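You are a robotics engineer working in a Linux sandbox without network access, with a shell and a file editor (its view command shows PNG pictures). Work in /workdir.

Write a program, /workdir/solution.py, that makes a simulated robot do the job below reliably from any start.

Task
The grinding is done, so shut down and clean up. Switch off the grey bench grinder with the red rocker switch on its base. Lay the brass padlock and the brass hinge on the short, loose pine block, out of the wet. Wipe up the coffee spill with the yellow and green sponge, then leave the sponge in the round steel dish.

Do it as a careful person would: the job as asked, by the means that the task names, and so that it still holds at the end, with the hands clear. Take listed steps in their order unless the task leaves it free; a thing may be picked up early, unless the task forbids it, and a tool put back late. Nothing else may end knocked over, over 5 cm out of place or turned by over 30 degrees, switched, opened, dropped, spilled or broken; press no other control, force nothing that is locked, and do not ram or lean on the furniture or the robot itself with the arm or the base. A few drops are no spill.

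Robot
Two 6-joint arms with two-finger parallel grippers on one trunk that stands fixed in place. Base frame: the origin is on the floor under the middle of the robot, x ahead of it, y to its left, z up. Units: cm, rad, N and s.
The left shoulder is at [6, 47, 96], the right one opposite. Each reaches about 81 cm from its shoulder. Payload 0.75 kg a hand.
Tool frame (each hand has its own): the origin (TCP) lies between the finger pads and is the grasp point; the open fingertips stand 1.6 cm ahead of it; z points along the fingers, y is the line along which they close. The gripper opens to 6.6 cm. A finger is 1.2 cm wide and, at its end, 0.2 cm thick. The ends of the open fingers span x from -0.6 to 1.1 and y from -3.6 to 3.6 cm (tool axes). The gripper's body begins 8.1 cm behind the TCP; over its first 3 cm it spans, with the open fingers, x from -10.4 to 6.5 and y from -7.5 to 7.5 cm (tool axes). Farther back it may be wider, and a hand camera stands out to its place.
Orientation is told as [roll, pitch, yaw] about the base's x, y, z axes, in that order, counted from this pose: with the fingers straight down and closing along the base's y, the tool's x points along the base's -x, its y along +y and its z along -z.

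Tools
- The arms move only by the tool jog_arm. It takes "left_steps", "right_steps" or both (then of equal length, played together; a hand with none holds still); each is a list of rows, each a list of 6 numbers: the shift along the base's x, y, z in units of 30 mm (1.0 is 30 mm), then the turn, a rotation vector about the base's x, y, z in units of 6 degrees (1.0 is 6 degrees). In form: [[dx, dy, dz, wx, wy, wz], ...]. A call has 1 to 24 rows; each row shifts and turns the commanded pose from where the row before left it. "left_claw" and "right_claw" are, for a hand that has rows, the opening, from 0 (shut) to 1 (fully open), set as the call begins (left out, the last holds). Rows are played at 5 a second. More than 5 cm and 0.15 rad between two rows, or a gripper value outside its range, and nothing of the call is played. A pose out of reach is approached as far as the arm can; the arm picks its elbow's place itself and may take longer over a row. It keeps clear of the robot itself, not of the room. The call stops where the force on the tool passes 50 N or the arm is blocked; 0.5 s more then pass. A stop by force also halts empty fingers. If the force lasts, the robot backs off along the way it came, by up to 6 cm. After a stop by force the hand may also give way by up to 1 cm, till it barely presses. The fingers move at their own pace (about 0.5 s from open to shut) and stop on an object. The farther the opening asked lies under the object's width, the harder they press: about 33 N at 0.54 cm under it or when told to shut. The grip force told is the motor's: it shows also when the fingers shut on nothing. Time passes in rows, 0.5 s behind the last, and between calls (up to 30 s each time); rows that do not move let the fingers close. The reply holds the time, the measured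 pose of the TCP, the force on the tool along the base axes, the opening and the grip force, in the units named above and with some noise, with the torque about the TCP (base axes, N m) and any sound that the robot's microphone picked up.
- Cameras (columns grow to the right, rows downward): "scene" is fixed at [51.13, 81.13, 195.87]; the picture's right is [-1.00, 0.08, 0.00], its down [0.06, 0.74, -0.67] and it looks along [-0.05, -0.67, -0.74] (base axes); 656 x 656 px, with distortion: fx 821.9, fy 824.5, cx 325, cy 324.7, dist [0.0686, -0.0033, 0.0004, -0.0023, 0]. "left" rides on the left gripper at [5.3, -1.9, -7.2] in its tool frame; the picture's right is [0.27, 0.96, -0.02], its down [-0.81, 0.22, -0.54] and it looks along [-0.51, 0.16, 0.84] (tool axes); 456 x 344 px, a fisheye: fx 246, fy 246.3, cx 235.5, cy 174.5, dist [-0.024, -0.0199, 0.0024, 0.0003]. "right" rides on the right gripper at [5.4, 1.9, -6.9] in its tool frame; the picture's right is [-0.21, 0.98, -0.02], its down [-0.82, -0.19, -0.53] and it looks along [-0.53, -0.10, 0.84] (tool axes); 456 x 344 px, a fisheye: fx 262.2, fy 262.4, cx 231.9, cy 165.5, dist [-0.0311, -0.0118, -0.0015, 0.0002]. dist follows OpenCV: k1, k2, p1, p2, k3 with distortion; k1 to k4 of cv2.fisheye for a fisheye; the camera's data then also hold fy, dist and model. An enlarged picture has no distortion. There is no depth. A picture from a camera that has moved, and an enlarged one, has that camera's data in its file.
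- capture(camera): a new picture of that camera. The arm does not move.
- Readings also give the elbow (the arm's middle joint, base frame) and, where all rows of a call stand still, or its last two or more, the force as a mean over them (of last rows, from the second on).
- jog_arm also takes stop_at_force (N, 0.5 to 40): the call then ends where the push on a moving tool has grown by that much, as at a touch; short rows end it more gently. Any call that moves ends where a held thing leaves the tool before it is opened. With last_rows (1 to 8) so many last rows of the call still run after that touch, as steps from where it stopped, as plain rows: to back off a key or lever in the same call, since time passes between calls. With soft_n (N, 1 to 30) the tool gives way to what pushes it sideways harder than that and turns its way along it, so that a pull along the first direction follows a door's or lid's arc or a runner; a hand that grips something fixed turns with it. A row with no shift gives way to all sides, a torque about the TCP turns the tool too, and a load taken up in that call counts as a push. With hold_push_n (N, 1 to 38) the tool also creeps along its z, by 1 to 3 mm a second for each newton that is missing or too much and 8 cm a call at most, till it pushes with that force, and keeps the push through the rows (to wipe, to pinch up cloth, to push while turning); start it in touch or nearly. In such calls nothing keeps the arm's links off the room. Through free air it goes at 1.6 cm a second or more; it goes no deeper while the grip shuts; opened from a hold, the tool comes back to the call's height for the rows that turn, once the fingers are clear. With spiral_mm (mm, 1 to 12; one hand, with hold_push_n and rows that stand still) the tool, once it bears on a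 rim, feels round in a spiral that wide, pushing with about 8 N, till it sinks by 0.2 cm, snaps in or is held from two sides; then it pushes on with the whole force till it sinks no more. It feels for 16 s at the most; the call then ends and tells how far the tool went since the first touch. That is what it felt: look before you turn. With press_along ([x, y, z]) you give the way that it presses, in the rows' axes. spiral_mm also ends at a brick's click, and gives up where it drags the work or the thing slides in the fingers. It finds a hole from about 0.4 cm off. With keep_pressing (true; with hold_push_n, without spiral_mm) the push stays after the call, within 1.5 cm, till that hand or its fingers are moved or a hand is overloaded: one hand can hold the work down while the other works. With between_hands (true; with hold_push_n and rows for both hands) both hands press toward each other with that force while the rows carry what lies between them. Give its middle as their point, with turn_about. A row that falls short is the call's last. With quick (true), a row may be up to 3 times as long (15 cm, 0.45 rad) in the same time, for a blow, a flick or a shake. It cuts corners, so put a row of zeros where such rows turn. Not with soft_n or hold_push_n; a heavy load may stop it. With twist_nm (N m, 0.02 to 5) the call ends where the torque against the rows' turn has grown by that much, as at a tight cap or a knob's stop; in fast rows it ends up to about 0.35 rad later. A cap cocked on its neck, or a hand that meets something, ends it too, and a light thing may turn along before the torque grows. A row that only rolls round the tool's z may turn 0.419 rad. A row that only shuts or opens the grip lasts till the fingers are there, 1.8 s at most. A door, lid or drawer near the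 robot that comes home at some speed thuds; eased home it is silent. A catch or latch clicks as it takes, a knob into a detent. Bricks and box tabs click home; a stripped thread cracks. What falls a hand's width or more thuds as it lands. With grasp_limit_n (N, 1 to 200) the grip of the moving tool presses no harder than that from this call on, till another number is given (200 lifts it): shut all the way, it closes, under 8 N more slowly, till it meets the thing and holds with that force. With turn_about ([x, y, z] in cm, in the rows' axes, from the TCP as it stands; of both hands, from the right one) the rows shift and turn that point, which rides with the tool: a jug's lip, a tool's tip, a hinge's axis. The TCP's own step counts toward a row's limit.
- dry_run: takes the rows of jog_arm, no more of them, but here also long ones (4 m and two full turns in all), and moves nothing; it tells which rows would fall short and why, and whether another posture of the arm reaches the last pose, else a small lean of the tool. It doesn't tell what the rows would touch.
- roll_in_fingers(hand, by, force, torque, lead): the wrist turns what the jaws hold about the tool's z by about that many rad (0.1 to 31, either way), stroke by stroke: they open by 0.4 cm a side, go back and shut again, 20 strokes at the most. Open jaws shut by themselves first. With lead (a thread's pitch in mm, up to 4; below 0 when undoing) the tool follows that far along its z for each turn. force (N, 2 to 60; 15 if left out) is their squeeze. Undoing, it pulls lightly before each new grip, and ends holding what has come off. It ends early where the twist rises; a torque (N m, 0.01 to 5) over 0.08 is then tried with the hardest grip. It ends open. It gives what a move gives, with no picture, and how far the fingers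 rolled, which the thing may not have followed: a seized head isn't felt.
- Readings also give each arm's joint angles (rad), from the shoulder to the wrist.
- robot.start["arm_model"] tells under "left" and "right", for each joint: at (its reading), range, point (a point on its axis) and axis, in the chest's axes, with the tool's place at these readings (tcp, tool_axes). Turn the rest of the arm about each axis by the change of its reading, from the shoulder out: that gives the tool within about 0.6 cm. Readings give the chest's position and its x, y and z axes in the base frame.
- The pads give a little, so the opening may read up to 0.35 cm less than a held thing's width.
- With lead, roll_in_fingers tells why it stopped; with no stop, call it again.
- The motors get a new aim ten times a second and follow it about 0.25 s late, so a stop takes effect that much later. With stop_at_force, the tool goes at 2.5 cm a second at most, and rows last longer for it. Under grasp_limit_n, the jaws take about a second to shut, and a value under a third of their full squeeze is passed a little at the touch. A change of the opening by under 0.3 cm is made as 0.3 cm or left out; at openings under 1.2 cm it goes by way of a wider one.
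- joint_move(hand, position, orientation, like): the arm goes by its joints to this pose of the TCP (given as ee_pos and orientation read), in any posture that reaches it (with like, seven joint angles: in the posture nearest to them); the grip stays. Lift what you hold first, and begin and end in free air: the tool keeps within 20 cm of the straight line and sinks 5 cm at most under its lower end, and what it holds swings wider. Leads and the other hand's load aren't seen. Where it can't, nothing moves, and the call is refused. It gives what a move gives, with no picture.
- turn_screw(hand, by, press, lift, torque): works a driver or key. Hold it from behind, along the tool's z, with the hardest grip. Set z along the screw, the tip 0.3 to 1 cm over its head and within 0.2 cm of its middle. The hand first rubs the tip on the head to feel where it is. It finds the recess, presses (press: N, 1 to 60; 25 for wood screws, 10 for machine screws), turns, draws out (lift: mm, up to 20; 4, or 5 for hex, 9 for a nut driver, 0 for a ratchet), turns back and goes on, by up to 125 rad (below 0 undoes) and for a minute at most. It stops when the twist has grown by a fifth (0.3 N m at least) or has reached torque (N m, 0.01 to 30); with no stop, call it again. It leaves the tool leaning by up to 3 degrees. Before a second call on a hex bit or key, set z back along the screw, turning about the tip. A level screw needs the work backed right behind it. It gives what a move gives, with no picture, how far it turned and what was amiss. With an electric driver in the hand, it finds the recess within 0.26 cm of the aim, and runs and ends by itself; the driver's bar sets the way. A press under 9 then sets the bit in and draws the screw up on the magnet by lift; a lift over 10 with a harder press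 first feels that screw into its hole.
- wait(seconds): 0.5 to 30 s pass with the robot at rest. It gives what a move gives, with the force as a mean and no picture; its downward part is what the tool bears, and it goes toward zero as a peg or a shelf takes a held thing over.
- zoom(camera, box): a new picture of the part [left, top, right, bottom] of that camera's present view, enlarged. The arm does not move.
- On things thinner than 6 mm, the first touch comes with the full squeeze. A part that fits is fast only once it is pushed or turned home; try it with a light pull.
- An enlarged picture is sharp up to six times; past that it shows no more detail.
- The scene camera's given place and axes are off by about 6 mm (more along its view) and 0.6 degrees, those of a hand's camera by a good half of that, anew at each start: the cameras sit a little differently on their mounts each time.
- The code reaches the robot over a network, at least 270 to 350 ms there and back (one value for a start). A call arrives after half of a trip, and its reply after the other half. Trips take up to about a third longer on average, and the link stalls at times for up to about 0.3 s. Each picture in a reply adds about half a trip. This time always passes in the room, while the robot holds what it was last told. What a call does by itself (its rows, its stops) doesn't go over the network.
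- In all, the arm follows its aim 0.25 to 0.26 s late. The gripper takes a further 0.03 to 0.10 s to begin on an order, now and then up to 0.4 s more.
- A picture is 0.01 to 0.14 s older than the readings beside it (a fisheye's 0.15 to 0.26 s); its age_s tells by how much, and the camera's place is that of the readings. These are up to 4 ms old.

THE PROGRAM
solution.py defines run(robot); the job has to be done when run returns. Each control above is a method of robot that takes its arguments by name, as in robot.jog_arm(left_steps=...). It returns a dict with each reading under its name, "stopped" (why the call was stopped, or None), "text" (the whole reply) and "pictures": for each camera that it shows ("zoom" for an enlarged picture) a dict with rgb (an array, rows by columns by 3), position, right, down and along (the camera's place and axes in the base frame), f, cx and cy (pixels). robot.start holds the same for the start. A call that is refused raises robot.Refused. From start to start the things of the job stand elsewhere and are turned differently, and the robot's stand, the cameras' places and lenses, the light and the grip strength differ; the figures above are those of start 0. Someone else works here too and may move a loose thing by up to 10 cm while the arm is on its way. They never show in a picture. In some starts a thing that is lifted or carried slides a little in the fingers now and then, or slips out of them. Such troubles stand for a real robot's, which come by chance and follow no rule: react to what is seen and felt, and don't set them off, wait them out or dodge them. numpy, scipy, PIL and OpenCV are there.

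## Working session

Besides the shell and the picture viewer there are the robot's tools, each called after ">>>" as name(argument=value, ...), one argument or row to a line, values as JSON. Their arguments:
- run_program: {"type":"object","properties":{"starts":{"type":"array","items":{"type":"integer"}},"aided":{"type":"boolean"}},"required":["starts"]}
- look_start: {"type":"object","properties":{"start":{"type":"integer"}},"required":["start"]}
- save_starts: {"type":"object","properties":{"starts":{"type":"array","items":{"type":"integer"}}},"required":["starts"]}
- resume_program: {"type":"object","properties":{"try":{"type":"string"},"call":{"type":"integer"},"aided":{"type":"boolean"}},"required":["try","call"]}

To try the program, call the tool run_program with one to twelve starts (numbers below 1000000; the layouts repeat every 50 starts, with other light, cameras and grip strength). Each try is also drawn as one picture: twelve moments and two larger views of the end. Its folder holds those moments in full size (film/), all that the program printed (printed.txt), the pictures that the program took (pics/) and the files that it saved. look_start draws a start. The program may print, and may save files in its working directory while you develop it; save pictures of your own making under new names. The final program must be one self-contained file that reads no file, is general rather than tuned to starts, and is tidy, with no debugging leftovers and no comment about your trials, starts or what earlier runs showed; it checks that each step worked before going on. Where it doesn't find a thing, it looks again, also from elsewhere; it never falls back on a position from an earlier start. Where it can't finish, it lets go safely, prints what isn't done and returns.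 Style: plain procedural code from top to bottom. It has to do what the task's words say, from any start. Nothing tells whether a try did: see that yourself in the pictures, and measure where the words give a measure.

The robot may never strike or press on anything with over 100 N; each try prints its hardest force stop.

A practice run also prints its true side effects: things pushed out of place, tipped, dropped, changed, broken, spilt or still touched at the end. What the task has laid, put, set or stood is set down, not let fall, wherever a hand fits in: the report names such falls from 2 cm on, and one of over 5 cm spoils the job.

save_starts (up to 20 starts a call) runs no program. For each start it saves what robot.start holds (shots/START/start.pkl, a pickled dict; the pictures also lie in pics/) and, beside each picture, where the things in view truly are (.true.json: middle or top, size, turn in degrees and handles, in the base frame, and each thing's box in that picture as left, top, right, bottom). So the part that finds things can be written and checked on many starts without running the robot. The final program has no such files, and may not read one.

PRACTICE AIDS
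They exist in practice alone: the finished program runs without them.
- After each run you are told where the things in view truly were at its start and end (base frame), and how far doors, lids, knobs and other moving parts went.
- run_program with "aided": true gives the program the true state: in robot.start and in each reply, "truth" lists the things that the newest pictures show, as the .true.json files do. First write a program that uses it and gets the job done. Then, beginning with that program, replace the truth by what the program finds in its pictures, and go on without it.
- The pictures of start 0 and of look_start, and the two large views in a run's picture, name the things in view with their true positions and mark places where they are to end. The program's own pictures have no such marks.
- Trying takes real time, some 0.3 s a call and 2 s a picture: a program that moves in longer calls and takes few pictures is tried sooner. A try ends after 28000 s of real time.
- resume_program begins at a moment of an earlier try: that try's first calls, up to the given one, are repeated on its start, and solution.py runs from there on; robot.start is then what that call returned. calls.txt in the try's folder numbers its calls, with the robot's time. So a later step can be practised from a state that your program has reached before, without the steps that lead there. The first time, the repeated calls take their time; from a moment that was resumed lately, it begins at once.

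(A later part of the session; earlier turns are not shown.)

>>> run_program(
  starts=[0,4,19,25,26,39],
)

```text
start 0: the program ran to its end; ended at 518 s after 307 calls; force stops 0; side effects: none; picture: runs/030_start0/film.png
truly, at the start (base frame, cm): bench grinder switch middle [81.6, -23.5, 88.7], turned to 7.0 degrees (shut -7.0, open 7.0); padlock middle [46.0, 29.2, 86.7], turned 108.0 degrees; pine block middle [40.2, 6.2, 88.1], turned 54.0 degrees; hinge middle [30.1, 20.7, 86.3], turned -4.0 degrees; sponge middle [37.5, -34.4, 87.5]; steel parts dish middle [66.9, -10.1, 88.1], turned -73.0 degrees; sanding block middle [58.1, 12.0, 87.4], turned 3.0 degrees; thick screw middle [51.4, 36.4, 86.3], turned 61.0 degrees; bench battery charger middle [61.3, 23.6, 88.4], turned -79.0 degrees; driver chuck middle [60.0, 34.7, 104.9], turned to 0.0 degrees (shut 0.0, open 360.0); steel plate middle [36.5, 46.0, 86.3], turned -34.0 degrees; measuring jug middle [66.8, -64.7, 97.2], turned -57.0 degrees; bench charger plug middle [65.0, 4.1, 86.6], turned -95.0 degrees; thick screw middle [49.3, 42.2, 86.3], turned -99.0 degrees; thick screw middle [56.6, 40.9, 86.3], turned -24.0 degrees; driver trigger middle [66.5, 36.6, 100.5], slid to -0.0 (shut 0.0, open 0.7)
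truly, at the end (base frame, cm): bench grinder switch middle [81.6, -23.5, 88.7], turned to -7.0 degrees (shut -7.0, open 7.0); padlock middle [37.7, 2.6, 91.1], turned 55.0 degrees; pine block middle [40.4, 6.4, 88.1], turned 54.0 degrees; hinge middle [42.0, 8.2, 90.7], turned -125.0 degrees; sponge middle [56.9, -8.2, 87.9]; steel parts dish middle [56.9, -8.1, 88.1], turned -69.0 degrees; steel plate middle [36.5, 46.0, 86.3], turned -34.0 degrees
truly, parts that move: bench grinder switch turns from -7 (shut) to 7 (open) degrees: 7 at the start, -7 to 7 on the way, -7 at the end; driver chuck turns from 0 (shut) to 360 (open) degrees: 0 at the start, 0 to 0 on the way, 0 at the end; driver trigger slides from 0 (shut) to 7 (open) mm: -0 at the start, -0 to -0 on the way, -0 at the end; bench grinder wheels turns from 0 (shut) to 180 (open) degrees: 611650 at the start, 611650 to 1.96019e+06 on the way, 1.96019e+06 at the end; right started screw slides from 0 (shut) to 22 (open) mm: 0 at the start, 0 to 0 on the way, 0 at the end; driver pack gauge button slides from 0 (shut) to 2 (open) mm: -0 at the start, -0 to -0 on the way, -0 at the end
ON padlock 0.91[-4.4 -1.4] 0.36[-4.4  0.7] False; ON hinge 0.49[7.4 2.1] 0.45[-3.4 -0.6] True; ON hinge 0.91[ 3.8 -0.2] 0.80[ 6.6 -0.1] False; |2.4/-1 4.2/-1 wet 0; g0.26 g0.00 wet 0; All done.

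start 4: the program ran to its end; ended at 141 s after 66 calls; force stops 0; side effects: sponge was laid on the spill, not wiped over it; picture: runs/030_start4/film.png
truly, at the start (base frame, cm): bench grinder switch middle [84.5, -35.6, 88.8], turned to 7.0 degrees (shut -7.0, open 7.0); padlock middle [41.8, 12.1, 86.8], turned 87.0 degrees; pine block middle [49.3, -0.7, 88.2], turned -95.0 degrees; hinge middle [47.1, 27.8, 86.4], turned -164.0 degrees; sponge middle [49.5, -35.8, 87.7]; steel parts dish middle [70.7, -27.2, 88.3], turned -152.0 degrees; thick screw middle [58.2, 24.9, 86.4], turned 47.0 degrees; sanding block middle [65.5, 2.7, 87.5], turned -3.0 degrees
truly, at the end (base frame, cm): bench grinder switch middle [84.5, -35.6, 88.8], turned to 7.0 degrees (shut -7.0, open 7.0); padlock middle [41.8, 12.1, 86.8], turned 87.0 degrees; pine block middle [49.3, -0.7, 88.2], turned -95.0 degrees; hinge middle [47.1, 27.8, 86.4], turned -164.0 degrees; sponge middle [49.5, -35.8, 87.7]; steel parts dish middle [70.7, -27.2, 88.3], turned -152.0 degrees
truly, parts that move: bench grinder switch turns from -7 (shut) to 7 (open) degrees: 7 at the start, 7 to 7 on the way, 7 at the end; bench grinder wheels turns from 0 (shut) to 180 (open) degrees: 514561 at the start, 514561 to 2.37313e+06 on the way, 2.37313e+06 at the end
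Not done: switch off the grinder, lay the padlock on the block, lay the hinge on the block, wipe up the spill, leave the sponge in the dish

start 19: the program ran to its end; ended at 372 s after 216 calls; force stops 0; side effects: none; picture: runs/030_start19/film.png
truly, at the start (base frame, cm): bench grinder switch middle [81.6, -25.6, 87.9], turned to 7.0 degrees (shut -7.0, open 7.0); padlock middle [37.7, 19.9, 85.8], turned 29.0 degrees; pine block middle [32.2, 9.4, 87.3], turned 124.0 degrees; hinge middle [38.3, 30.4, 85.4], turned 53.0 degrees; sponge middle [36.7, -29.4, 86.7]; steel parts dish middle [71.2, -17.1, 87.3], turned -30.0 degrees; sanding block middle [58.6, 10.2, 86.6], turned 2.0 degrees; thick screw middle [46.6, 40.0, 85.4], turned -118.0 degrees; driver chuck middle [58.2, 39.5, 104.1], turned to 0.0 degrees (shut 0.0, open 360.0); bench charger plug middle [61.9, 4.8, 85.8], turned -96.0 degrees; steel plate middle [37.2, 45.9, 85.5], turned -130.0 degrees; bench battery charger middle [61.9, 21.8, 87.6], turned -80.0 degrees
truly, at the end (base frame, cm): bench grinder switch middle [81.6, -25.6, 87.9], turned to -7.0 degrees (shut -7.0, open 7.0); padlock middle [35.0, 5.5, 90.2], turned 124.0 degrees; pine block middle [32.2, 9.4, 87.3], turned 124.0 degrees; hinge middle [29.2, 14.1, 89.8], turned 124.0 degrees; sponge middle [70.6, -16.9, 87.1]; steel parts dish middle [70.5, -17.1, 87.3], turned -30.0 degrees
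truly, parts that move: bench grinder switch turns from -7 (shut) to 7 (open) degrees: 7 at the start, -7 to 7 on the way, -7 at the end; driver chuck turns from 0 (shut) to 360 (open) degrees: 0 at the start, 0 to 0 on the way, 0 at the end; bench grinder wheels turns from 0 (shut) to 180 (open) degrees: 512502 at the start, 512502 to 1.10949e+06 on the way, 1.10949e+06 at the end; driver trigger slides from 0 (shut) to 7 (open) mm: -0 at the start, -0 to -0 on the way, -0 at the end; right started screw slides from 0 (shut) to 22 (open) mm: 0 at the start, 0 to 0 on the way, 0 at the end; middle started screw slides from 0 (shut) to 22 (open) mm: 0 at the start, 0 to 0 on the way, 0 at the end; left started screw slides from 0 (shut) to 22 (open) mm: 0 at the start, 0 to 0 on the way, 0 at the end; kitchen scale tare button slides from 0 (shut) to 2 (open) mm: -0 at the start, -0 to -0 on the way, -0 at the end
ON padlock 0.85[-4.8 -1.7] 0.45[-4.6 -3.5] False; ON hinge 0.92[4.  0.1] 0.57[-3. -5.] True; |2.9/-1 3.1/-3 wet 0; g0.00 wet 0; All done.

start 25: the program ran to its end; ended at 578 s after 341 calls; force stops 0; side effects: sponge is still touched; sponge was dropped, not set down; sponge was laid on the spill, not wiped over it; picture: runs/030_start25/film.png
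truly, at the start (base frame, cm): bench grinder switch middle [86.8, -33.3, 89.5], turned to 7.0 degrees (shut -7.0, open 7.0); padlock middle [44.7, 21.6, 87.5], turned -45.0 degrees; pine block middle [47.0, -7.1, 88.9], turned 26.0 degrees; hinge middle [36.3, 7.0, 87.1], turned -92.0 degrees; sponge middle [52.7, -41.4, 88.3]; steel parts dish middle [69.9, -28.5, 88.9], turned 89.0 degrees; sanding block middle [61.2, 0.7, 88.2], turned 6.0 degrees; thick screw middle [56.0, 20.5, 87.0], turned 61.0 degrees; driver chuck middle [58.2, 26.6, 105.7], turned to 0.0 degrees (shut 0.0, open 360.0); thick screw middle [54.1, 26.1, 87.0], turned -14.0 degrees; bench battery charger middle [63.7, 12.6, 89.2], turned -76.0 degrees; thick screw middle [50.8, 31.4, 87.0], turned -113.0 degrees; bench charger plug middle [65.5, -8.2, 87.4], turned -80.0 degrees; steel plate middle [36.9, 39.5, 87.1], turned -130.0 degrees
truly, at the end (base frame, cm): bench grinder switch middle [86.8, -33.3, 89.5], turned to -7.0 degrees (shut -7.0, open 7.0); padlock middle [50.1, -10.0, 91.9], turned -153.0 degrees; pine block middle [47.0, -7.1, 88.9], turned 26.0 degrees; hinge middle [43.0, -10.1, 91.5], turned -153.0 degrees; sponge middle [9.5, -21.0, 84.9]; steel parts dish middle [69.5, -28.0, 88.9], turned 92.0 degrees; steel plate middle [36.9, 39.5, 87.1], turned -130.0 degrees
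truly, parts that move: bench grinder switch turns from -7 (shut) to 7 (open) degrees: 7 at the start, -7 to 7 on the way, -7 at the end; driver chuck turns from 0 (shut) to 360 (open) degrees: 0 at the start, 0 to 0 on the way, 0 at the end; bench grinder wheels turns from 0 (shut) to 180 (open) degrees: 505983 at the start, 505983 to 1.27092e+06 on the way, 1.27092e+06 at the end; driver trigger slides from 0 (shut) to 7 (open) mm: -0 at the start, -0 to -0 on the way, -0 at the end; right started screw slides from 0 (shut) to 22 (open) mm: 0 at the start, 0 to 0 on the way, 0 at the end; driver pack gauge button slides from 0 (shut) to 2 (open) mm: -0 at the start, -0 to -0 on the way, -0 at the end; middle started screw slides from 0 (shut) to 22 (open) mm: 0 at the start, 0 to 0 on the way, 0 at the end; left started screw slides from 0 (shut) to 22 (open) mm: 0 at the start, 0 to 0 on the way, 0 at the end
STOP in rise t117 l [44.46 19.67  8.27] r47.2 ylS [47.2 20.4 -0.2] W49.9 F [ 2. -2.  1.] gap 0.0 25.9 ['stopped in row 7 (left hand): the held thing left the tool; the commanded pose is now the measured one']
ON padlock 0.35[6.8 5. ] 0.33[ 6.1 -1.6] True; ON padlock 0.36[6.8 5. ] 0.33[-4.9 -1.3] True; ON padlock 1.11[ 1.6 -2.5] 0.44[ 1.1 -4.5] False; ON hinge 0.81[-3.2 -0.8] 0.59[-0.3 -1.1] True; |2.5/1 3.9/-0 wet 1078; Not done: wipe up the spill, leave the sponge in the dish

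start 26: the program ran to its end; ended at 384 s after 229 calls; force stops 0; side effects: none; picture: runs/030_start26/film.png
truly, at the start (base frame, cm): bench grinder switch middle [85.8, 32.0, 88.4], turned to 7.0 degrees (shut -7.0, open 7.0); padlock middle [46.7, 81.8, 86.3], turned -54.0 degrees; pine block middle [36.7, 66.7, 87.8], turned -174.0 degrees; hinge middle [32.0, 87.4, 85.9], turned 170.0 degrees; sponge middle [64.8, 22.3, 87.2]; steel parts dish middle [73.1, 40.7, 87.8], turned -32.0 degrees
truly, at the end (base frame, cm): bench grinder switch middle [85.8, 32.0, 88.4], turned to -7.0 degrees (shut -7.0, open 7.0); padlock middle [47.0, 63.2, 90.7], turned 5.0 degrees; pine block middle [42.1, 62.8, 87.8], turned -175.0 degrees; hinge middle [36.4, 62.2, 90.3], turned -176.0 degrees; sponge middle [71.6, 40.3, 87.6]; steel parts dish middle [71.5, 40.2, 87.8], turned -40.0 degrees
truly, parts that move: bench grinder switch turns from -7 (shut) to 7 (open) degrees: 7 at the start, -7 to 7 on the way, -7 at the end; bench grinder wheels turns from 0 (shut) to 180 (open) degrees: 519021 at the start, 519021 to 1.31889e+06 on the way, 1.31889e+06 at the end; driver chuck turns from 0 (shut) to 360 (open) degrees: 0 at the start, 0 to 0 on the way, 0 at the end; driver trigger slides from 0 (shut) to 7 (open) mm: -0 at the start, -0 to -0 on the way, -0 at the end; driver pack gauge button slides from 0 (shut) to 2 (open) mm: -0 at the start, -0 to -0 on the way, -0 at the end; middle started screw slides from 0 (shut) to 22 (open) mm: 0 at the start, 0 to 0 on the way, 0 at the end
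ON padlock 0.76[ 5.  -1.5] 0.48[ 5.1 -3. ] False; ON hinge 1.10[-4.3 -0.1] 0.60[-7.1 -0.1] False; |2.2/1 3.9/-1 wet 0; g0.01 wet 0; All done.

start 39: the program ran to its end; ended at 377 s after 220 calls; force stops 0; side effects: none; picture: runs/030_start39/film.png
truly, at the start (base frame, cm): bench grinder switch middle [83.1, 22.4, 88.5], turned to 7.0 degrees (shut -7.0, open 7.0); padlock middle [46.9, 64.9, 86.5], turned -23.0 degrees; pine block middle [31.6, 49.8, 87.9], turned -121.0 degrees; hinge middle [43.4, 55.6, 86.0], turned 25.0 degrees; sponge middle [43.4, 13.6, 87.3]; steel parts dish middle [62.0, 36.5, 87.9], turned -6.0 degrees; sanding block middle [55.3, 54.9, 87.2], turned 20.0 degrees; bench charger plug middle [64.2, 46.5, 86.4], turned -86.0 degrees; bench battery charger middle [59.4, 68.0, 88.2], turned -75.0 degrees
truly, at the end (base frame, cm): bench grinder switch middle [83.1, 22.4, 88.5], turned to -7.0 degrees (shut -7.0, open 7.0); padlock middle [33.9, 53.5, 90.9], turned -120.0 degrees; pine block middle [31.6, 49.8, 87.9], turned -121.0 degrees; hinge middle [30.6, 48.0, 90.4], turned 58.0 degrees; sponge middle [60.8, 35.6, 87.7]; steel parts dish middle [60.6, 35.7, 87.9], turned -23.0 degrees
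truly, parts that move: bench grinder switch turns from -7 (shut) to 7 (open) degrees: 7 at the start, -7 to 7 on the way, -7 at the end; bench grinder wheels turns from 0 (shut) to 180 (open) degrees: 519364 at the start, 519364 to 1.42786e+06 on the way, 1.42786e+06 at the end; driver trigger slides from 0 (shut) to 7 (open) mm: -0 at the start, -0 to -0 on the way, -0 at the end; driver chuck turns from 0 (shut) to 360 (open) degrees: 0 at the start, 0 to 0 on the way, 0 at the end
ON padlock 1.14[4.2 1.3] 0.52[-4.7  2.1] False; ON hinge 0.95[-3.9  0.5] 0.75[ 5.6 -0.6] True; |2.2/-3 4.3/0 wet 0; g0.00 wet 0; All done.
```

```bash
cd /workdir; sed -n 4,40p runs/030_start4/log.txt | cut -c1-170; echo; awk '/> pick right sponge/{f=1} f' runs/030_start25/log.txt | head -24 | cut -c1-190
```

```text
> take_stock -> {spo={pla=[ 49.1 -35.6  86. ] yaw=100.00 siz=1.00 sco=1.42} dis={pla=[ 70.6 -26.9  86. ] yaw=0 siz=1.02 sco=1.43} blo={pla=[49.2  0.  86. ] yaw=85.30 siz=
> find_rocker -> [ 84.6 -36.4  88.8]
  sight_rocker[27] t25 r [ 65.54 -39.08   9.69] r60.1 ylS [ 7.8 24.5  0.1] W54.9 F [-25.  -4.  -6.] gap 6.6 0.0 
LOOK 2 True err [-1.8  0.1  1.3] [-0.65  0.1   0.64] t25 r [ 64.89 -38.98  10.33] r59.4 ylS [ 9.1 24.1 -1.7] W54.9 F [-25.  -4.  -6.] gap 6.6 0.0 
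> find_rocker -> [ 84.9 -35.7  88.8]
  sight_rocker[4] t27 r [ 72.73 -37.24   7.13] r67.4 ylS [ 7.7 39.4  0.3] W56.0 F [-26.  -4.  -1.] gap 6.6 0.0 
LOOK 3 True err [-2.3  0.1  0.8] [-0.69  0.16  0.44] t27 r [ 72.69 -37.18   6.93] r67.4 ylS [ 7.2 39.3 -0.2] W56.0 F [-26.  -4.  -1.] gap 6.6 0.0 
> find_rocker -> [ 85.3 -35.7  88.8]
> finger_lean right -> None
  grip_dish[10] t31 r [ 65.97 -33.45   9.02] r61.5 ylS [-37.5  36.3  18.7] W52.2 F [23.  7. -2.] gap 3.31 0.0 
LOOK 4 True err [-2.1  0.   1.2] [-0.6   0.45  0.58] t31 r [ 66.06 -33.15   9.17] r61.6 ylS [-37.1  36.2  18.9] W52.2 F [23.  7. -2.] gap 3.31 0.0 
> spot dish -> {pla=[ 70.5 -27.2  86. ] yaw=0.00 siz=1.00 sco=0.59}
  grip_dish[2] t33 r [ 65.66 -33.75   7.06] r61.1 ylS [-37.2  34.6  21.2] W50.7 F [23.  8. -1.] gap 3.31 0.0 
LOOK 5 True err [-2.1 -0.   1.3] [-0.6   0.45  0.56] t33 r [ 65.66 -33.75   7.04] r61.1 ylS [-37.1  34.6  21.3] W50.7 F [23.  8. -1.] gap 3.31 0.0 
> spot dish -> {pla=[ 70.5 -27.1  86. ] yaw=0.00 siz=1.00 sco=0.51}
> grip_dish right -> False
  let_go[3] t35 r [ 65.62 -33.72   7.03] r61.1 ylS [-37.2  34.4  21.4] W50.7 F [22.  9. -2.] gap 5.09 0.0 
  let_go[6] t37 r [ 65.72 -33.74  10.46] r61.2 ylS [-37.   34.7  20.9] W51.9 F [-2. -1. -9.] gap 5.09 0.1 
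  park[26] t44 r [  9.13 -20.95  24.2 ] r26.2 ylS [82.6 -0.1  2. ] W43.4 F [2. 9. 4.] gap 5.09 0.1 
SURVEY 7
> take_stock -> {spo={pla=[ 49.1 -35.6  86. ] yaw=100.00 siz=1.00 sco=1.42} dis={pla=[ 70.6 -26.9  86. ] yaw=0 siz=1.02 sco=1.43} blo={pla=[49.2  0.  86. ] yaw=85.30 siz=
  grip_dish[27] t61 r [ 65.64 -33.26   7.65] r61.2 ylS [-37.3  35.   20.3] W51.3 F [-20.  -7.  -0.] gap 3.31 0.0 
LOOK 8 True err [-2.  -0.2  1.3] [-0.63  0.38  0.47] t61 r [ 65.61 -33.33   7.56] r61.2 ylS [-37.3  35.   20.5] W51.3 F [-20.  -7.  -0.] gap 3.31 0.0 
> spot dish -> {pla=[ 70.5 -27.2  86. ] yaw=0.00 siz=1.00 sco=0.56}
  grip_dish[3] t64 r [ 65.57 -33.68   6.91] r61.0 ylS [-36.7  34.9  20.5] W50.9 F [6. 4. 5.] gap 3.31 0.1 
LOOK 9 True err [-2.  -0.1  1.2] [-0.63  0.43  0.56] t64 r [ 65.57 -33.62   6.99] r61.1 ylS [-36.8  34.8  20.4] W50.9 F [6. 4. 5.] gap 3.31 0.1 
> spot dish -> {pla=[ 70.5 -27.   86. ] yaw=0.00 siz=1.02 sco=0.52}
> grip_dish right -> False
  let_go[3] t66 r [ 65.6  -33.68   7.01] r61.1 ylS [-36.9  34.9  20.5] W50.9 F [-3. -1. -2.] gap 5.09 0.0 
  let_go[6] t68 r [ 65.67 -33.51  10.21] r61.2 ylS [-36.4  34.7  20.2] W52.0 F [ -2.  -2. -10.] gap 5.09 0.2 
  park[26] t76 r [  9.02 -20.9   24.08] r26.3 ylS [82.3 -0.3  2.2] W43.4 F [ 3. 12.  7.] gap 5.09 0.0 
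SURVEY 11
> take_stock -> {spo={pla=[ 49.1 -35.6  86. ] yaw=100.00 siz=1.00 sco=1.42} dis={pla=[ 70.6 -26.9  86. ] yaw=0 siz=1.02 sco=1.43} blo={pla=[49.2  0.  86. ] yaw=85.30 siz=
  grip_dish[27] t93 r [ 65.57 -33.44   7.77] r61.1 ylS [-37.4  35.   20. ] W51.3 F [-20.  -7.  -2.] gap 3.31 0.1 
LOOK 12 True err [-2.  -0.1  1.2] [-0.62  0.43  0.55] t93 r [ 65.57 -33.45   7.76] r61.1 ylS [-37.4  35.   20. ] W51.3 F [-20.  -7.  -2.] gap 3.31 0.1 
> spot dish -> {pla=[ 70.6 -27.2  86. ] yaw=0.00 siz=1.00 sco=0.55}
  grip_dish[3] t95 r [ 65.74 -33.71   7.02] r61.2 ylS [-37.3  34.9  20.7] W51.0 F [5. 3. 6.] gap 3.31 0.0 

> pick right sponge -> {gri=(-1.33,0) lea=20 siz=1.00 hei=1.53 hom=([ 54.  -42.2  87.5],arr3)}
  rise[7] t462 r [ 54.33 -42.24  10.55] r48.6 ylS [45.2 19.3  0.2] W47.3 F [ 0. -0. -8.] gap 3.72 7.5 
  park[23] t468 r [  9.15 -20.88  23.24] r26.3 ylS [83.7  0.3 -1.2] W44.4 F [ 1.  1. -8.] gap 3.72 7.1 
SURVEY 61
> take_stock -> {dis={pla=[ 70.8 -28.2  86. ] yaw=0 siz=1.02 sco=1.39} blo={pla=[47.9 -7.8 86. ] yaw=27.30 siz=1.00 sco=0.82} hin={pla=[66.7 11.4 86. ] yaw=14.00 siz=0.94 sco=0.87}}
> lies_in_dish -> False
  search_bench[6] t479 l [19.88 22.28 21.93] r28.3 ylS [-60.2  -0.2  -0.6] W44.2 F [-1. -1.  7.] gap 6.61 0.0 
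LOOK 62 True err [-1.2  0.4  1.6] [ 0.26 -0.91 -0.57] t479 l [19.35 21.89 21.89] r28.4 ylS [-60.3  -0.1  -0.5] W44.2 F [-1. -1.  7.] gap 6.61 0.0 
  search_bench[6] t482 l [27.34 29.33 21.83] r27.7 ylS [-40.   -0.2   0.3] W43.7 F [ 9. -8.  8.] gap 6.61 0.0 
LOOK 63 True err [-1.   0.   1.6] [ 0.18 -0.9  -0.45] t482 l [27.26 29.34 21.95] r27.6 ylS [-40.    0.    0.7] W43.7 F [ 9. -8.  8.] gap 6.61 0.0 
  search_bench[4] t484 l [32.12 37.54 21.99] r27.8 ylS [-19.9   0.5  -0.1] W43.8 F [-11.   2.  -8.] gap 6.61 0.1 
LOOK 64 True err [-0.7 -0.4  1.7] [ 0.02 -0.91 -0.34] t484 l [31.96 37.53 22.1 ] r27.6 ylS [-19.8   0.8   0.4] W43.8 F [-11.   2.  -8.] gap 6.61 0.1 
  search_bench[7] t487 l [34.22 51.49 22.11] r28.6 ylS [ 9.8 -0.1  0.1] W44.8 F [-10.  -3. -10.] gap 6.61 0.1 
LOOK 65 True err [-0.9 -1.4  0.8] [ 0.17 -0.61 -0.76] t487 l [34.37 51.79 21.69] r28.8 ylS [ 8.9  0.8 -0.1] W44.8 F [-10.  -3. -10.] gap 6.61 0.1 
  search_bench[7] t490 l [27.27 65.07 21.75] r27.9 ylS [40.5 -0.3 -0. ] W44.6 F [9. 6. 5.] gap 6.61 0.0 
LOOK 66 False err [-0.9 -1.4  0.8] [ 0.17 -0.61 -0.76] t490 l [27.27 65.07 21.75] r27.9 ylS [40.5 -0.3 -0. ] W44.6 F [9. 6. 5.] gap 6.61 0.0 
  park[20] t496 l [ 8.97 20.97 22.3 ] r26.2 ylS [-83.2  -0.4   0.1] W43.5 F [  2. -12.   6.] gap 6.61 0.1 
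  search_bench[8] t498 r [ 25.78 -27.57  22.76] r27.7 ylS [44.9  1.2 -0. ] W44.1 F [1. 2. 7.] gap 6.61 0.1 ['heard: thud']
LOOK 67 True err [-0.2  0.7 -0.9] [ 1.37 -0.48 -0.41] t498 r [ 26.1  -27.29  22.54] r28.2 ylS [44.4  0.6 -0.3] W44.1 F [1. 2. 7.] gap 6.61 0.1 ['heard: thud']
  search_bench[4] t501 r [ 31.38 -34.78  21.73] r28.2 ylS [25.2 -0.8 -0.1] W43.5 F [3. 3. 3.] gap 6.61 0.0 
LOOK 68 True err [ 0.1  0.1 -0.7] [ 1.38 -0.63 -0.54] t501 r [ 31.38 -34.93  21.6 ] r28.1 ylS [25.3 -0.2 -0.1] W43.5 F [3. 3. 3.] gap 6.61 0.0 
  search_bench[4] t503 r [ 33.55 -44.49  21.81] r27.7 ylS [ 5.  -0.7  0.1] W43.3 F [12.  2.  6.] gap 6.61 0.1 
LOOK 69 True err [ 0.1 -0.2 -0.6] [ 1.46 -0.74 -0.64] t503 r [ 33.63 -44.6   21.72] r27.7 ylS [ 5.1 -0.5  0.1] W43.3 F [12.  2.  6.] gap 6.61 0.1 
  park[14] t508 r [  9.48 -21.21  22.57] r26.0 ylS [83.   0.7  0.4] W43.8 F [-0. -4. -8.] gap 6.61 0.1 
```

```bash
cd /workdir && grep -B3 "> pick right sponge" runs/030_start25/log.txt | head -4 | cut -c1-200; echo; awk '/> lies_on_block padlock/{f=1} f' runs/030_start25/log.txt | head -24 | cut -c1-150; echo; awk '/> lies_on_block padlock/{f=1} f' runs/030_start0/log.txt | head -28 | cut -c1-150; echo;  awk '/> still_wet/{f=1} f' runs/030_start39/log.txt | head -26 | cut -c1-150
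```

```text
> spot sponge -> {pla=[ 55.1 -41.4  86. ] yaw=44.70 siz=1.00 sco=1.01}
  grip_sponge[3] t460 r [ 54.02 -42.2    1.53] r48.3 ylS [45.1 19.6  0.2] W43.7 F [-3.  0. -1.] gap 3.02 12.0 ['stopped in row 2 (right hand): the held thing left the tool; the commanded pose is now t
> grip_sponge right -> True
> pick right sponge -> {gri=(-1.33,0) lea=20 siz=1.00 hei=1.53 hom=([ 54.  -42.2  87.5],arr3)}

> lies_on_block padlock -> False
  hover_over[24] t147 l [39.86 18.24  8.4 ] r44.4 ylS [54.1 20.7  0.8] W49.1 F [-11.  13.  -4.] gap 6.61 0.0 
LOOK 15 True err [-0.6 -0.2  1.6] [ 0.39 -0.72 -0.71] t147 l [39.87 18.18  8.38] r44.5 ylS [54.  20.7  1. ] W49.1 F [-11.  13.  -4.] gap 6.61 0.0 
> spot padlock -> {pla=[44.2 18.5 86. ] yaw=54.70 siz=1.06 sco=1.10}
  hover_over[3] t150 l [43.27 17.37  5.32] r47.6 ylS [54.9 19.9  0.4] W50.6 F [-14.  12.  -1.] gap 6.61 0.0 
LOOK 16 True err [-0.6 -0.3  1.7] [ 0.4  -0.64 -0.7 ] t150 l [43.28 17.45  5.32] r47.6 ylS [55.  19.9  0.4] W50.6 F [-14.  12.  -1.] gap 6.61 0.0 
> spot padlock -> {pla=[44.2 18.6 86. ] yaw=56.00 siz=1.06 sco=1.13}
> hover_over left padlock -> ((0,0),20)
  grip_brass[3] t152 l [43.3  17.37  5.28] r47.6 ylS [55.1 19.7  0.2] W50.6 F [-9.  8.  1.] gap 5.91 0.1 
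  grip_brass[5] t154 l [44.06 18.64  2.59] r47.5 ylS [55.9 20.1 -0.1] W49.5 F [ 2. -4.  6.] gap 5.91 0.0 
LOOK 17 True err [-0.6 -0.2  1.7] [ 0.42 -0.62 -0.7 ] t154 l [44.09 18.66  2.59] r47.5 ylS [55.9 20.  -0. ] W49.5 F [ 2. -4.  6.] gap 5.91 0.0 
  creep[3] t157 l [44.26 18.45  2.34] r47.7 ylS [55.9 20.  -0. ] W49.7 F [-13.  13.  -0.] gap 5.91 0.0 
  creep[3] t158 l [44.2  18.56  2.01] r47.6 ylS [56.3 20.1  0. ] W49.5 F [ 2. -4.  6.] gap 5.91 0.0 
  creep[2] t159 l [44.18 18.63  1.77] r47.6 ylS [55.9 19.7  0.2] W49.4 F [ 1. -2.  6.] gap 5.91 0.1 
  creep[2] t160 l [44.19 18.51  1.5 ] r47.6 ylS [56.  20.  -0.1] W49.3 F [ 4. -3.  6.] gap 5.91 0.1 
  creep[2] t162 l [44.24 18.56  1.19] r47.7 ylS [55.9 20.  -0.2] W49.2 F [ 2. -4.  6.] gap 5.91 0.0 
  creep[2] t163 l [44.11 18.61  0.76] r47.5 ylS [56.1 20.   0.1] W49.1 F [-0.  1.  4.] gap 5.91 0.0 
  creep[2] t164 l [44.13 18.56  0.5 ] r47.6 ylS [55.9 20.1  0.2] W49.1 F [-1. -2.  6.] gap 5.91 0.0 
  creep[2] t165 l [44.22 18.54  0.31] r47.6 ylS [55.9 20.1  0.1] W49.1 F [-0. -1.  6.] gap 5.88 0.1 
> creep ended [ 0.03 -0.02  0.12] clicks 1
  grip_brass[3] t168 l [44.34 18.51  0.3 ] r47.8 ylS [55.8 20.4 -0.4] W49.1 F [  9. -13.  12.] gap 4.23 33.2 
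> pick left padlock -> {gri=(0,0) lea=20 siz=1.06 hei=0.30 hom=([44.3 18.5 86.3],arr3)}
  rise[7] t170 l [44.55 18.29  7.78] r48.1 ylS [56.  19.9  0.3] W51.8 F [ -0.   1. -11.] gap 4.23 32.8 
> pose_on_block left padlock -> ([51.1 -4.6 86. ],296.00,35)

> lies_on_block padlock -> True
  hover_over[28] t208 l [26.01 20.8   8.96] r33.0 ylS [84.7 21.1  0.9] W43.9 F [-8. 13. -4.] gap 6.6 0.0 
LOOK 21 True err [-2.7 -1.3  0.7] [-0.62 -0.22  0.02] t208 l [26.18 20.86  8.36] r33.0 ylS [84.4 21.  -0.1] W43.9 F [-8. 13. -4.] gap 6.6 0.0 
> spot hinge -> {pla=[28.4 21.1 86. ] yaw=84.70 siz=0.98 sco=1.05}
  hover_over[3] t210 l [28.15 19.68  5.37] r35.2 ylS [85.  20.3  0.2] W44.6 F [-8. 12. -2.] gap 6.6 0.2 
LOOK 22 True err [-2.8 -1.2  0.7] [-0.62 -0.26  0.1 ] t210 l [28.15 19.64  5.45] r35.2 ylS [85.  20.2  0.3] W44.6 F [-8. 12. -2.] gap 6.6 0.2 
> spot hinge -> {pla=[28.4 21.1 86. ] yaw=85.30 siz=0.98 sco=1.09}
> hover_over left hinge -> ((0,0),20)
  grip_brass[3] t214 l [28.21 19.64  5.44] r35.2 ylS [84.6 20.1  0.4] W44.6 F [-7. 10. -1.] gap 2.81 0.1 
  grip_brass[5] t215 l [28.39 21.22  2.11] r34.1 ylS [85.3 20.1 -0.1] W42.4 F [ 2. -2.  6.] gap 2.81 0.0 
LOOK 23 True err [-3.  -1.4  0.5] [-0.66 -0.29  0.08] t215 l [28.35 21.19  2.1 ] r34.1 ylS [85.2 19.9 -0.3] W42.4 F [ 2. -2.  6.] gap 2.81 0.0 
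  creep[3] t218 l [28.38 21.08  1.81] r34.2 ylS [85.4 19.8 -0.1] W42.4 F [-8. 11.  1.] gap 2.81 0.1 
  creep[3] t219 l [28.37 21.13  1.51] r34.2 ylS [85.5 19.9 -0. ] W42.3 F [ 2. -3.  5.] gap 2.81 0.1 
  creep[2] t221 l [28.35 21.14  1.24] r34.2 ylS [85.3 20.   0.2] W42.3 F [ 2. -3.  6.] gap 2.81 0.0 
  creep[2] t222 l [28.37 21.17  0.94] r34.2 ylS [85.4 20.   0. ] W42.2 F [ 3. -3.  6.] gap 2.81 0.0 
  creep[2] t223 l [28.4  21.11  0.62] r34.2 ylS [85.3 20.  -0. ] W42.2 F [ 2. -3.  7.] gap 2.79 0.1 
  creep[2] t224 l [28.42 21.11  0.59] r34.2 ylS [85.3 20.1 -0.3] W42.1 F [ 4. -6. 17.] gap 2.79 0.0 
  creep[2] t226 l [28.42 21.12  0.58] r34.2 ylS [85.4 19.9 -0.1] W42.1 F [ 0. -4. 21.] gap 2.79 0.0 
> creep ended [ 0.05 -0.01  0.19] clicks 1
  grip_brass[3] t228 l [28.46 21.06  0.63] r34.3 ylS [85.  19.5 -0.1] W42.1 F [ 1. -6. 20.] gap 0.58 32.8 
> pick left hinge -> {gri=(0,0) lea=20 siz=0.98 hei=0.63 hom=([28.5 21.1 86.6],arr3)}
  rise[7] t230 l [28.41 21.    7.89] r34.3 ylS [84.9 20.   0.4] W44.7 F [ -1.   0. -10.] gap 0.58 33.7 
> pose_on_block left hinge -> ([41.8  9.4 86. ],324.00,20)
  put[20] t235 l [41.72  9.5   6.75] r51.8 ylS [-35.7  17.6  -0.6] W50.1 F [-14.  13.  -4.] gap 0.58 32.9 
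LOOK 25 True err [-2.4 -0.9  0.9] [-0.66 -0.2   0.47] t235 l [41.72  9.6   7.14] r51.7 ylS [-35.3  16.9  -0.4] W50.1 F [-14.  13.  -4.] gap 0.58 32.9 
> spot block -> {pla=[40.   6.4 86. ] yaw=55.30 siz=1.04 sco=0.47}
SCENE 26
> spot block -> {pla=[41.4  8.8 86. ] yaw=54.70 siz=1.00 sco=0.63}

> still_wet -> []
  rise[3] t337 l [38.15 21.63  9.05] r41.0 ylS [-20.3  19.3   0.7] W39.5 F [ -1.   0. -10.] gap 3.78 7.1 
> pose_in_dish left sponge -> ([60.4 36.8 86. ],-10.61,20)
  put[15] t341 l [60.27 36.63  7.24] r55.3 ylS [-10.6  19.6  -0.6] W51.2 F [-20.   3.  -4.] gap 3.78 7.0 
LOOK 33 True err [ 2.1 -1.9  1.2] [0.89 0.67 0.3 ] t341 l [60.04 36.74  7.27] r55.0 ylS [-10.1  18.8  -0. ] W51.2 F [-20.   3.  -4.] gap 3.78 7.0 
> spot dish -> {pla=[61.2 36.6 86. ] yaw=0.00 siz=0.98 sco=0.50}
SCENE 34
> spot dish -> {pla=[61.4 36.6 86. ] yaw=0.00 siz=1.00 sco=0.99}
> pose_in_dish left sponge -> ([60.4 36.8 86. ],-10.61,20)
  set_down[3] t346 l [60.53 36.8   7.47] r55.5 ylS [-10.7  20.   -0.1] W51.3 F [19. -4.  2.] gap 3.78 6.9 
  set_down[6] t348 l [60.29 36.83  3.24] r55.2 ylS [-10.6  20.   -0.2] W49.7 F [ 5. -1.  6.] gap 3.78 6.9 
  creep[3] t350 l [60.49 36.92  2.97] r55.4 ylS [-10.7  20.2   0.2] W49.7 F [-14.   3.  -0.] gap 3.78 6.8 
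  creep[3] t351 l [60.34 36.88  2.4 ] r55.3 ylS [-10.2  19.7  -0. ] W49.7 F [ 5. -0.  5.] gap 3.78 6.7 
  creep[2] t352 l [60.46 36.78  2.1 ] r55.4 ylS [-10.7  20.1   0. ] W49.5 F [-4.  2.  3.] gap 3.78 6.4 
  creep[2] t354 l [60.45 36.75  2.01] r55.4 ylS [-10.5  20.   -0.1] W49.6 F [ 4. -1.  5.] gap 3.79 6.4 
  creep[2] t355 l [60.36 36.85  1.67] r55.3 ylS [-11.   20.2   0.2] W49.3 F [ 8. -2.  6.] gap 3.79 7.4 
  creep[3] t356 l [60.56 36.8   1.65] r55.5 ylS [-10.5  20.2   0.1] W49.5 F [-16.   3.   2.] gap 3.79 7.0 
  creep[3] t358 l [60.45 36.82  1.35] r55.4 ylS [-10.4  20.2   0.1] W49.3 F [10. -2.  9.] gap 3.84 7.3 
> creep ended [ 0.04  0.02 -0.15] clicks 1
  let_go[3] t360 l [60.34 36.83  1.1 ] r55.3 ylS [-10.4  20.    0. ] W49.2 F [ 3. -1.  5.] gap 6.59 0.1 
  let_go[3] t362 l [60.33 36.82  5.03] r55.3 ylS [-10.8  19.5  -0.1] W50.4 F [-3. -0. -9.] gap 6.59 0.0 
  sponge_clings[3] t363 l [60.48 36.9   5.21] r55.4 ylS [-10.4  20.    0. ] W50.5 F [ 5. -1. -6.] gap 3.6 0.1 
LOOK 36 True err [ 2.2 -1.8  1.1] [0.9  0.53 0.37] t363 l [60.48 36.76  5.28] r55.4 ylS [-10.5  19.9   0.1] W50.5 F [ 5. -1. -6.] gap 3.6 0.1 
  sponge_clings[3] t366 l [60.48 36.75  5.28] r55.4 ylS [-10.5  19.9   0.1] W50.5 F [ 5. -1. -7.] gap 6.59 0.1 
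LOOK 37 True err [ 2.1 -1.8  1. ] [0.91 0.56 0.37] t366 l [60.5  36.78  5.28] r55.4 ylS [-10.6  19.9   0. ] W50.5 F [ 5. -1. -7.] gap 6.59 0.1 
  rise[4] t368 l [60.55 36.76 10.7 ] r55.5 ylS [-10.8  19.6  -0. ] W52.5 F [-1.  1. -9.] gap 6.59 0.0 
```

```bash
cd /workdir && wc -l src/*.py && cat src/4_arm.py
```

```text
   87 src/1_head.py
  208 src/2_see.py
  145 src/3_hand.py
  194 src/4_arm.py
  589 src/5_job.py
 1223 total
# ---------------------------------------------------------------- moving the arms

WRIST = 20.0  # from the wrist's middle to the TCP
FULL_STRETCH = 59.3  # the farthest that the wrist works from the shoulder
TRAVEL = 11.0  # the fingertips' height over the bench between two places
# How far friction keeps each joint behind its aim, in rad; the shoulder's is for a full stretch.
FRICTION_LAG = np.array([2.2, 22, 0, 8, 2.2, 3.2, 3.5]) / 1000


def tool_axes(yaw, lean=0.0, side=0.0):
    """Fingers down and closing across yaw, then their tips leant toward yaw and to its left."""
    return Rotation.from_euler('ZXY', [yaw, side, -lean], degrees=True).as_matrix() @ DOWN


def bearing(hand, place):
    return heading(place - SHOULDER[hand])


def uncorrected(rig, hand, tip, axes):
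    """What the motors have to read for the hand to be at this pose on the map."""
    error = rig[hand]['error']
    axes = Rotation.from_rotvec(-error[:3]).as_matrix() @ axes
    return tip - error[3:] - axes @ TIP, axes


def stretch(rig, hand, tip, axes):
    place, axes = uncorrected(rig, hand, tip, axes)
    return np.linalg.norm(place - WRIST * axes[:, 2] - SHOULDER[hand])


def drawn_in(rig, hand, tip, axes, most):
    """A place, shifted toward the shoulder as far as it takes to keep the stretch under a bound."""
    for _ in range(3):
        tip = tip - max(0, stretch(rig, hand, tip, axes) - most) * unit(bearing(hand, tip))
    return tip


def about_shoulder(hand, place, axes):
    """A pose as radius, bearing, height, yaw against the bearing, lean and side lean."""
    yaw, side, pitch = Rotation.from_matrix(axes @ DOWN).as_euler('ZXY', degrees=True)
    way = bearing(hand, place)
    return np.array([apart(place, SHOULDER[hand]), way, place[2], wrap(yaw - way), -pitch, side])


def rows_between(hand, first, last, step):
    """Rows that swing the hand round its shoulder from one read pose to another."""
    first, last = about_shoulder(hand, *first), about_shoulder(hand, *last)
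    for count in range(2, 300):
        way = np.linspace(first, last, count)
        places = [SHOULDER[hand] * [1, 1, 0] + w[0] * unit(w[1]) + w[2] * UP for w in way]
        axes = Rotation.from_matrix([tool_axes(w[1] + w[3], w[4], w[5]) for w in way])
        shifts, turns = np.diff(places, axis=0), (axes[1:] * axes[:-1].inv()).as_rotvec()
        if max(np.linalg.norm(shifts, axis=1)) <= step and max(np.linalg.norm(turns, axis=1)) <= 0.12:
            break
    return np.c_[shifts / 3, np.degrees(turns) / 6]


def joint_rows(rig, hand, angles):
    """For each joint, the row that moves the hand as turning that joint does, per rad."""
    model = rig['robot'].start['arm_model'][hand]
    points, axes = np.vstack([model['point'], model['tcp']]), np.array(model['axis'])
    for k in reversed(range(len(axes))):
        turn = Rotation.from_rotvec(axes[k] * (angles[k] - model['at'][k]))
        points[k:], axes[k:] = turn.apply(points[k:] - points[k]) + points[k], turn.apply(axes[k:])
    return np.c_[np.cross(axes, points[-1] - points[:-1]) / 3, np.degrees(axes) / 6]


def lead_joints(rig, hand, rows):
    """The rows with the lead added that each joint needs against friction where it turns back."""
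    angles, lead = np.array(rig['reply'][hand + '_joint angles']), rig[hand]['lead']
    basis, resting, led = joint_rows(rig, hand, angles), angles, []
    for row in rows:
        angles = angles + np.clip(np.linalg.lstsq(basis.T, row, rcond=1e-3)[0], -0.4, 0.4)
        moving, before, earlier = abs(angles - resting) > FRICTION_LAG / 10, lead, basis
        basis = joint_rows(rig, hand, angles)
        lag = FRICTION_LAG * [1, (np.sin(angles[1] + 0.2) + np.sin(angles[1] + angles[3])) / 2, 1, 1, 1, 1, 1]
        lead = np.where(moving, np.sign(angles - resting) * lag, lead)
        resting = np.where(moving, angles, resting)
        turning, row = (lead - before) @ earlier, row + lead @ (basis - earlier)
        led += [turning, row] if np.linalg.norm(turning) > 0.15 else [turning + row]
    rig[hand]['lead'] = lead
    return np.array(led).tolist()


def jog(rig, hand, rows, claw=None, **options):
    """Play rows with one hand; tells whether they ran to their end."""
    if claw is not None:
        options[hand + '_claw'] = claw
    for first in range(0, len(rows), 24):
        rig['reply'] = rig['robot'].jog_arm(**{hand + '_steps': rows[first:first + 24]}, **options)
        rig['clicks'] += 'click' in rig['reply']['text']
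        if rig['reply']['stopped']:
            rig[hand]['lead'] = np.zeros(7)
            return False
    return True


def set_claw(rig, hand, claw, **options):
    jog(rig, hand, [[0.0] * 6] * 3, claw, **options)


def finger_gap(rig, hand):
    return rig['reply'][hand + '_finger_gap']


def finger_force(rig, hand):
    return rig['reply'][hand + '_finger_force']


def move(rig, hand, tip, axes=None, step=3.5, claw=None):
    """One move of the fingertips toward a place on the map; the soft arm ends a little off it."""
    axes = hand_pose(rig, hand)[1] if axes is None else axes
    goal = uncorrected(rig, hand, drawn_in(rig, hand, tip, axes, FULL_STRETCH + 0.6), axes)
    for _ in range(4):
        rows = rows_between(hand, read_pose(rig['reply'], hand), goal, step)
        if jog(rig, hand, lead_joints(rig, hand, rows) + [[0.0] * 6], claw):
            return True
        # A soft thing that shifts in the grip is told as having left it while the fingers still press.
        if 'left the tool' not in rig['reply']['text'] or finger_force(rig, hand) < 1.5:
            break
    return False


def settle(rig, hand, tip, axes, tolerance=0.15, step=3.5):
    """Move, then make up for what the arm falls short; tells whether it came near the place."""
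    for _ in range(5):
        if not move(rig, hand, tip, axes, step):
            return False
        miss = np.linalg.norm((hand_pose(rig, hand)[0] - tip) * [1, 1, 0.5])
        if miss < tolerance:
            break
    return miss < 1.0


def rise(rig, hand, height=TRAVEL):
    """Lift the hand, and draw it in as far as its reach requires."""
    tip, axes = hand_pose(rig, hand)
    if tip[2] < BENCH + height - 1:
        move(rig, hand, drawn_in(rig, hand, at(tip, height), axes, FULL_STRETCH), step=2)


def park(rig, hand):
    """Put the hand beside the trunk, where it hides nothing from the scene camera."""
    place = np.array([9.0, np.sign(SHOULDER[hand][1]) * 21, 108.5])
    if apart(hand_pose(rig, hand)[0], place) > 5:
        rise(rig, hand)
        move(rig, hand, place, tool_axes(bearing(hand, place)))


def look(rig, hand):
    """A new picture of the hand's camera, laid on the map."""
    return locate_hand(rig, hand, rig['robot'].capture(camera=hand)['pictures'][hand])


def pinhole(pic):
    return np.array([[pic['f'], 0, pic['cx']], [0, pic['f'], pic['cy']], [0, 0, 1]]) @ camera_axes(pic)


def scene_picture(rig):
    """A sharp picture of the whole scene, joined from four enlarged quarters."""
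    scene = rig['robot'].start['pictures']['scene']
    rows, columns = scene['rgb'].shape[:2]
    chart = {key: np.array(scene[key]) for key in ('position', 'right', 'down', 'along')}
    chart.update(f=2 * scene['f'], cx=2 * scene['cx'], cy=2 * scene['cy'],
                 rgb=np.zeros((2 * rows, 2 * columns, 3), np.uint8),
                 usable=np.zeros((2 * rows, 2 * columns), np.uint8))
    for left, top in ((0, 0), (0.48, 0), (0, 0.48), (0.48, 0.48)):
        box = np.array([left, top, left + 0.52, top + 0.52]) * [columns, rows, columns, rows]
        tile = rig['robot'].zoom(camera='scene', box=box.astype(int).tolist())['pictures']['zoom']
        layers = np.dstack([tile['rgb'], np.full(tile['rgb'].shape[:2], 255, np.uint8)])
        layers = cv2.warpPerspective(layers, pinhole(chart) @ np.linalg.inv(pinhole(tile)),
                                     (2 * columns, 2 * rows), flags=cv2.INTER_CUBIC)
        whole = ~grow(layers[..., 3] < 255, 2)
        chart['rgb'][whole], chart['usable'][whole] = layers[whole, :3], 1
    rgb, shown, _ = top_view(chart, (50, 20), (22, 70), 0, 2)
    chart['wood'] = wood_colour(rgb[shown])
    return chart


def survey(rig):
    for hand in SHOULDER:
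        park(rig, hand)
    rig['map'] = scene_picture(rig)


def new_rig(robot):
    rig = {'robot': robot, 'reply': robot.start, 'clicks': 0, 'things': {}}
    for hand in SHOULDER:
        mount = camera_mount(robot.start, hand)
        rig[hand] = {'mount': mount, 'seat': mount['position'], 'open views': [],
                     'error': np.zeros(6), 'lead': np.zeros(7)}
    return rig
```

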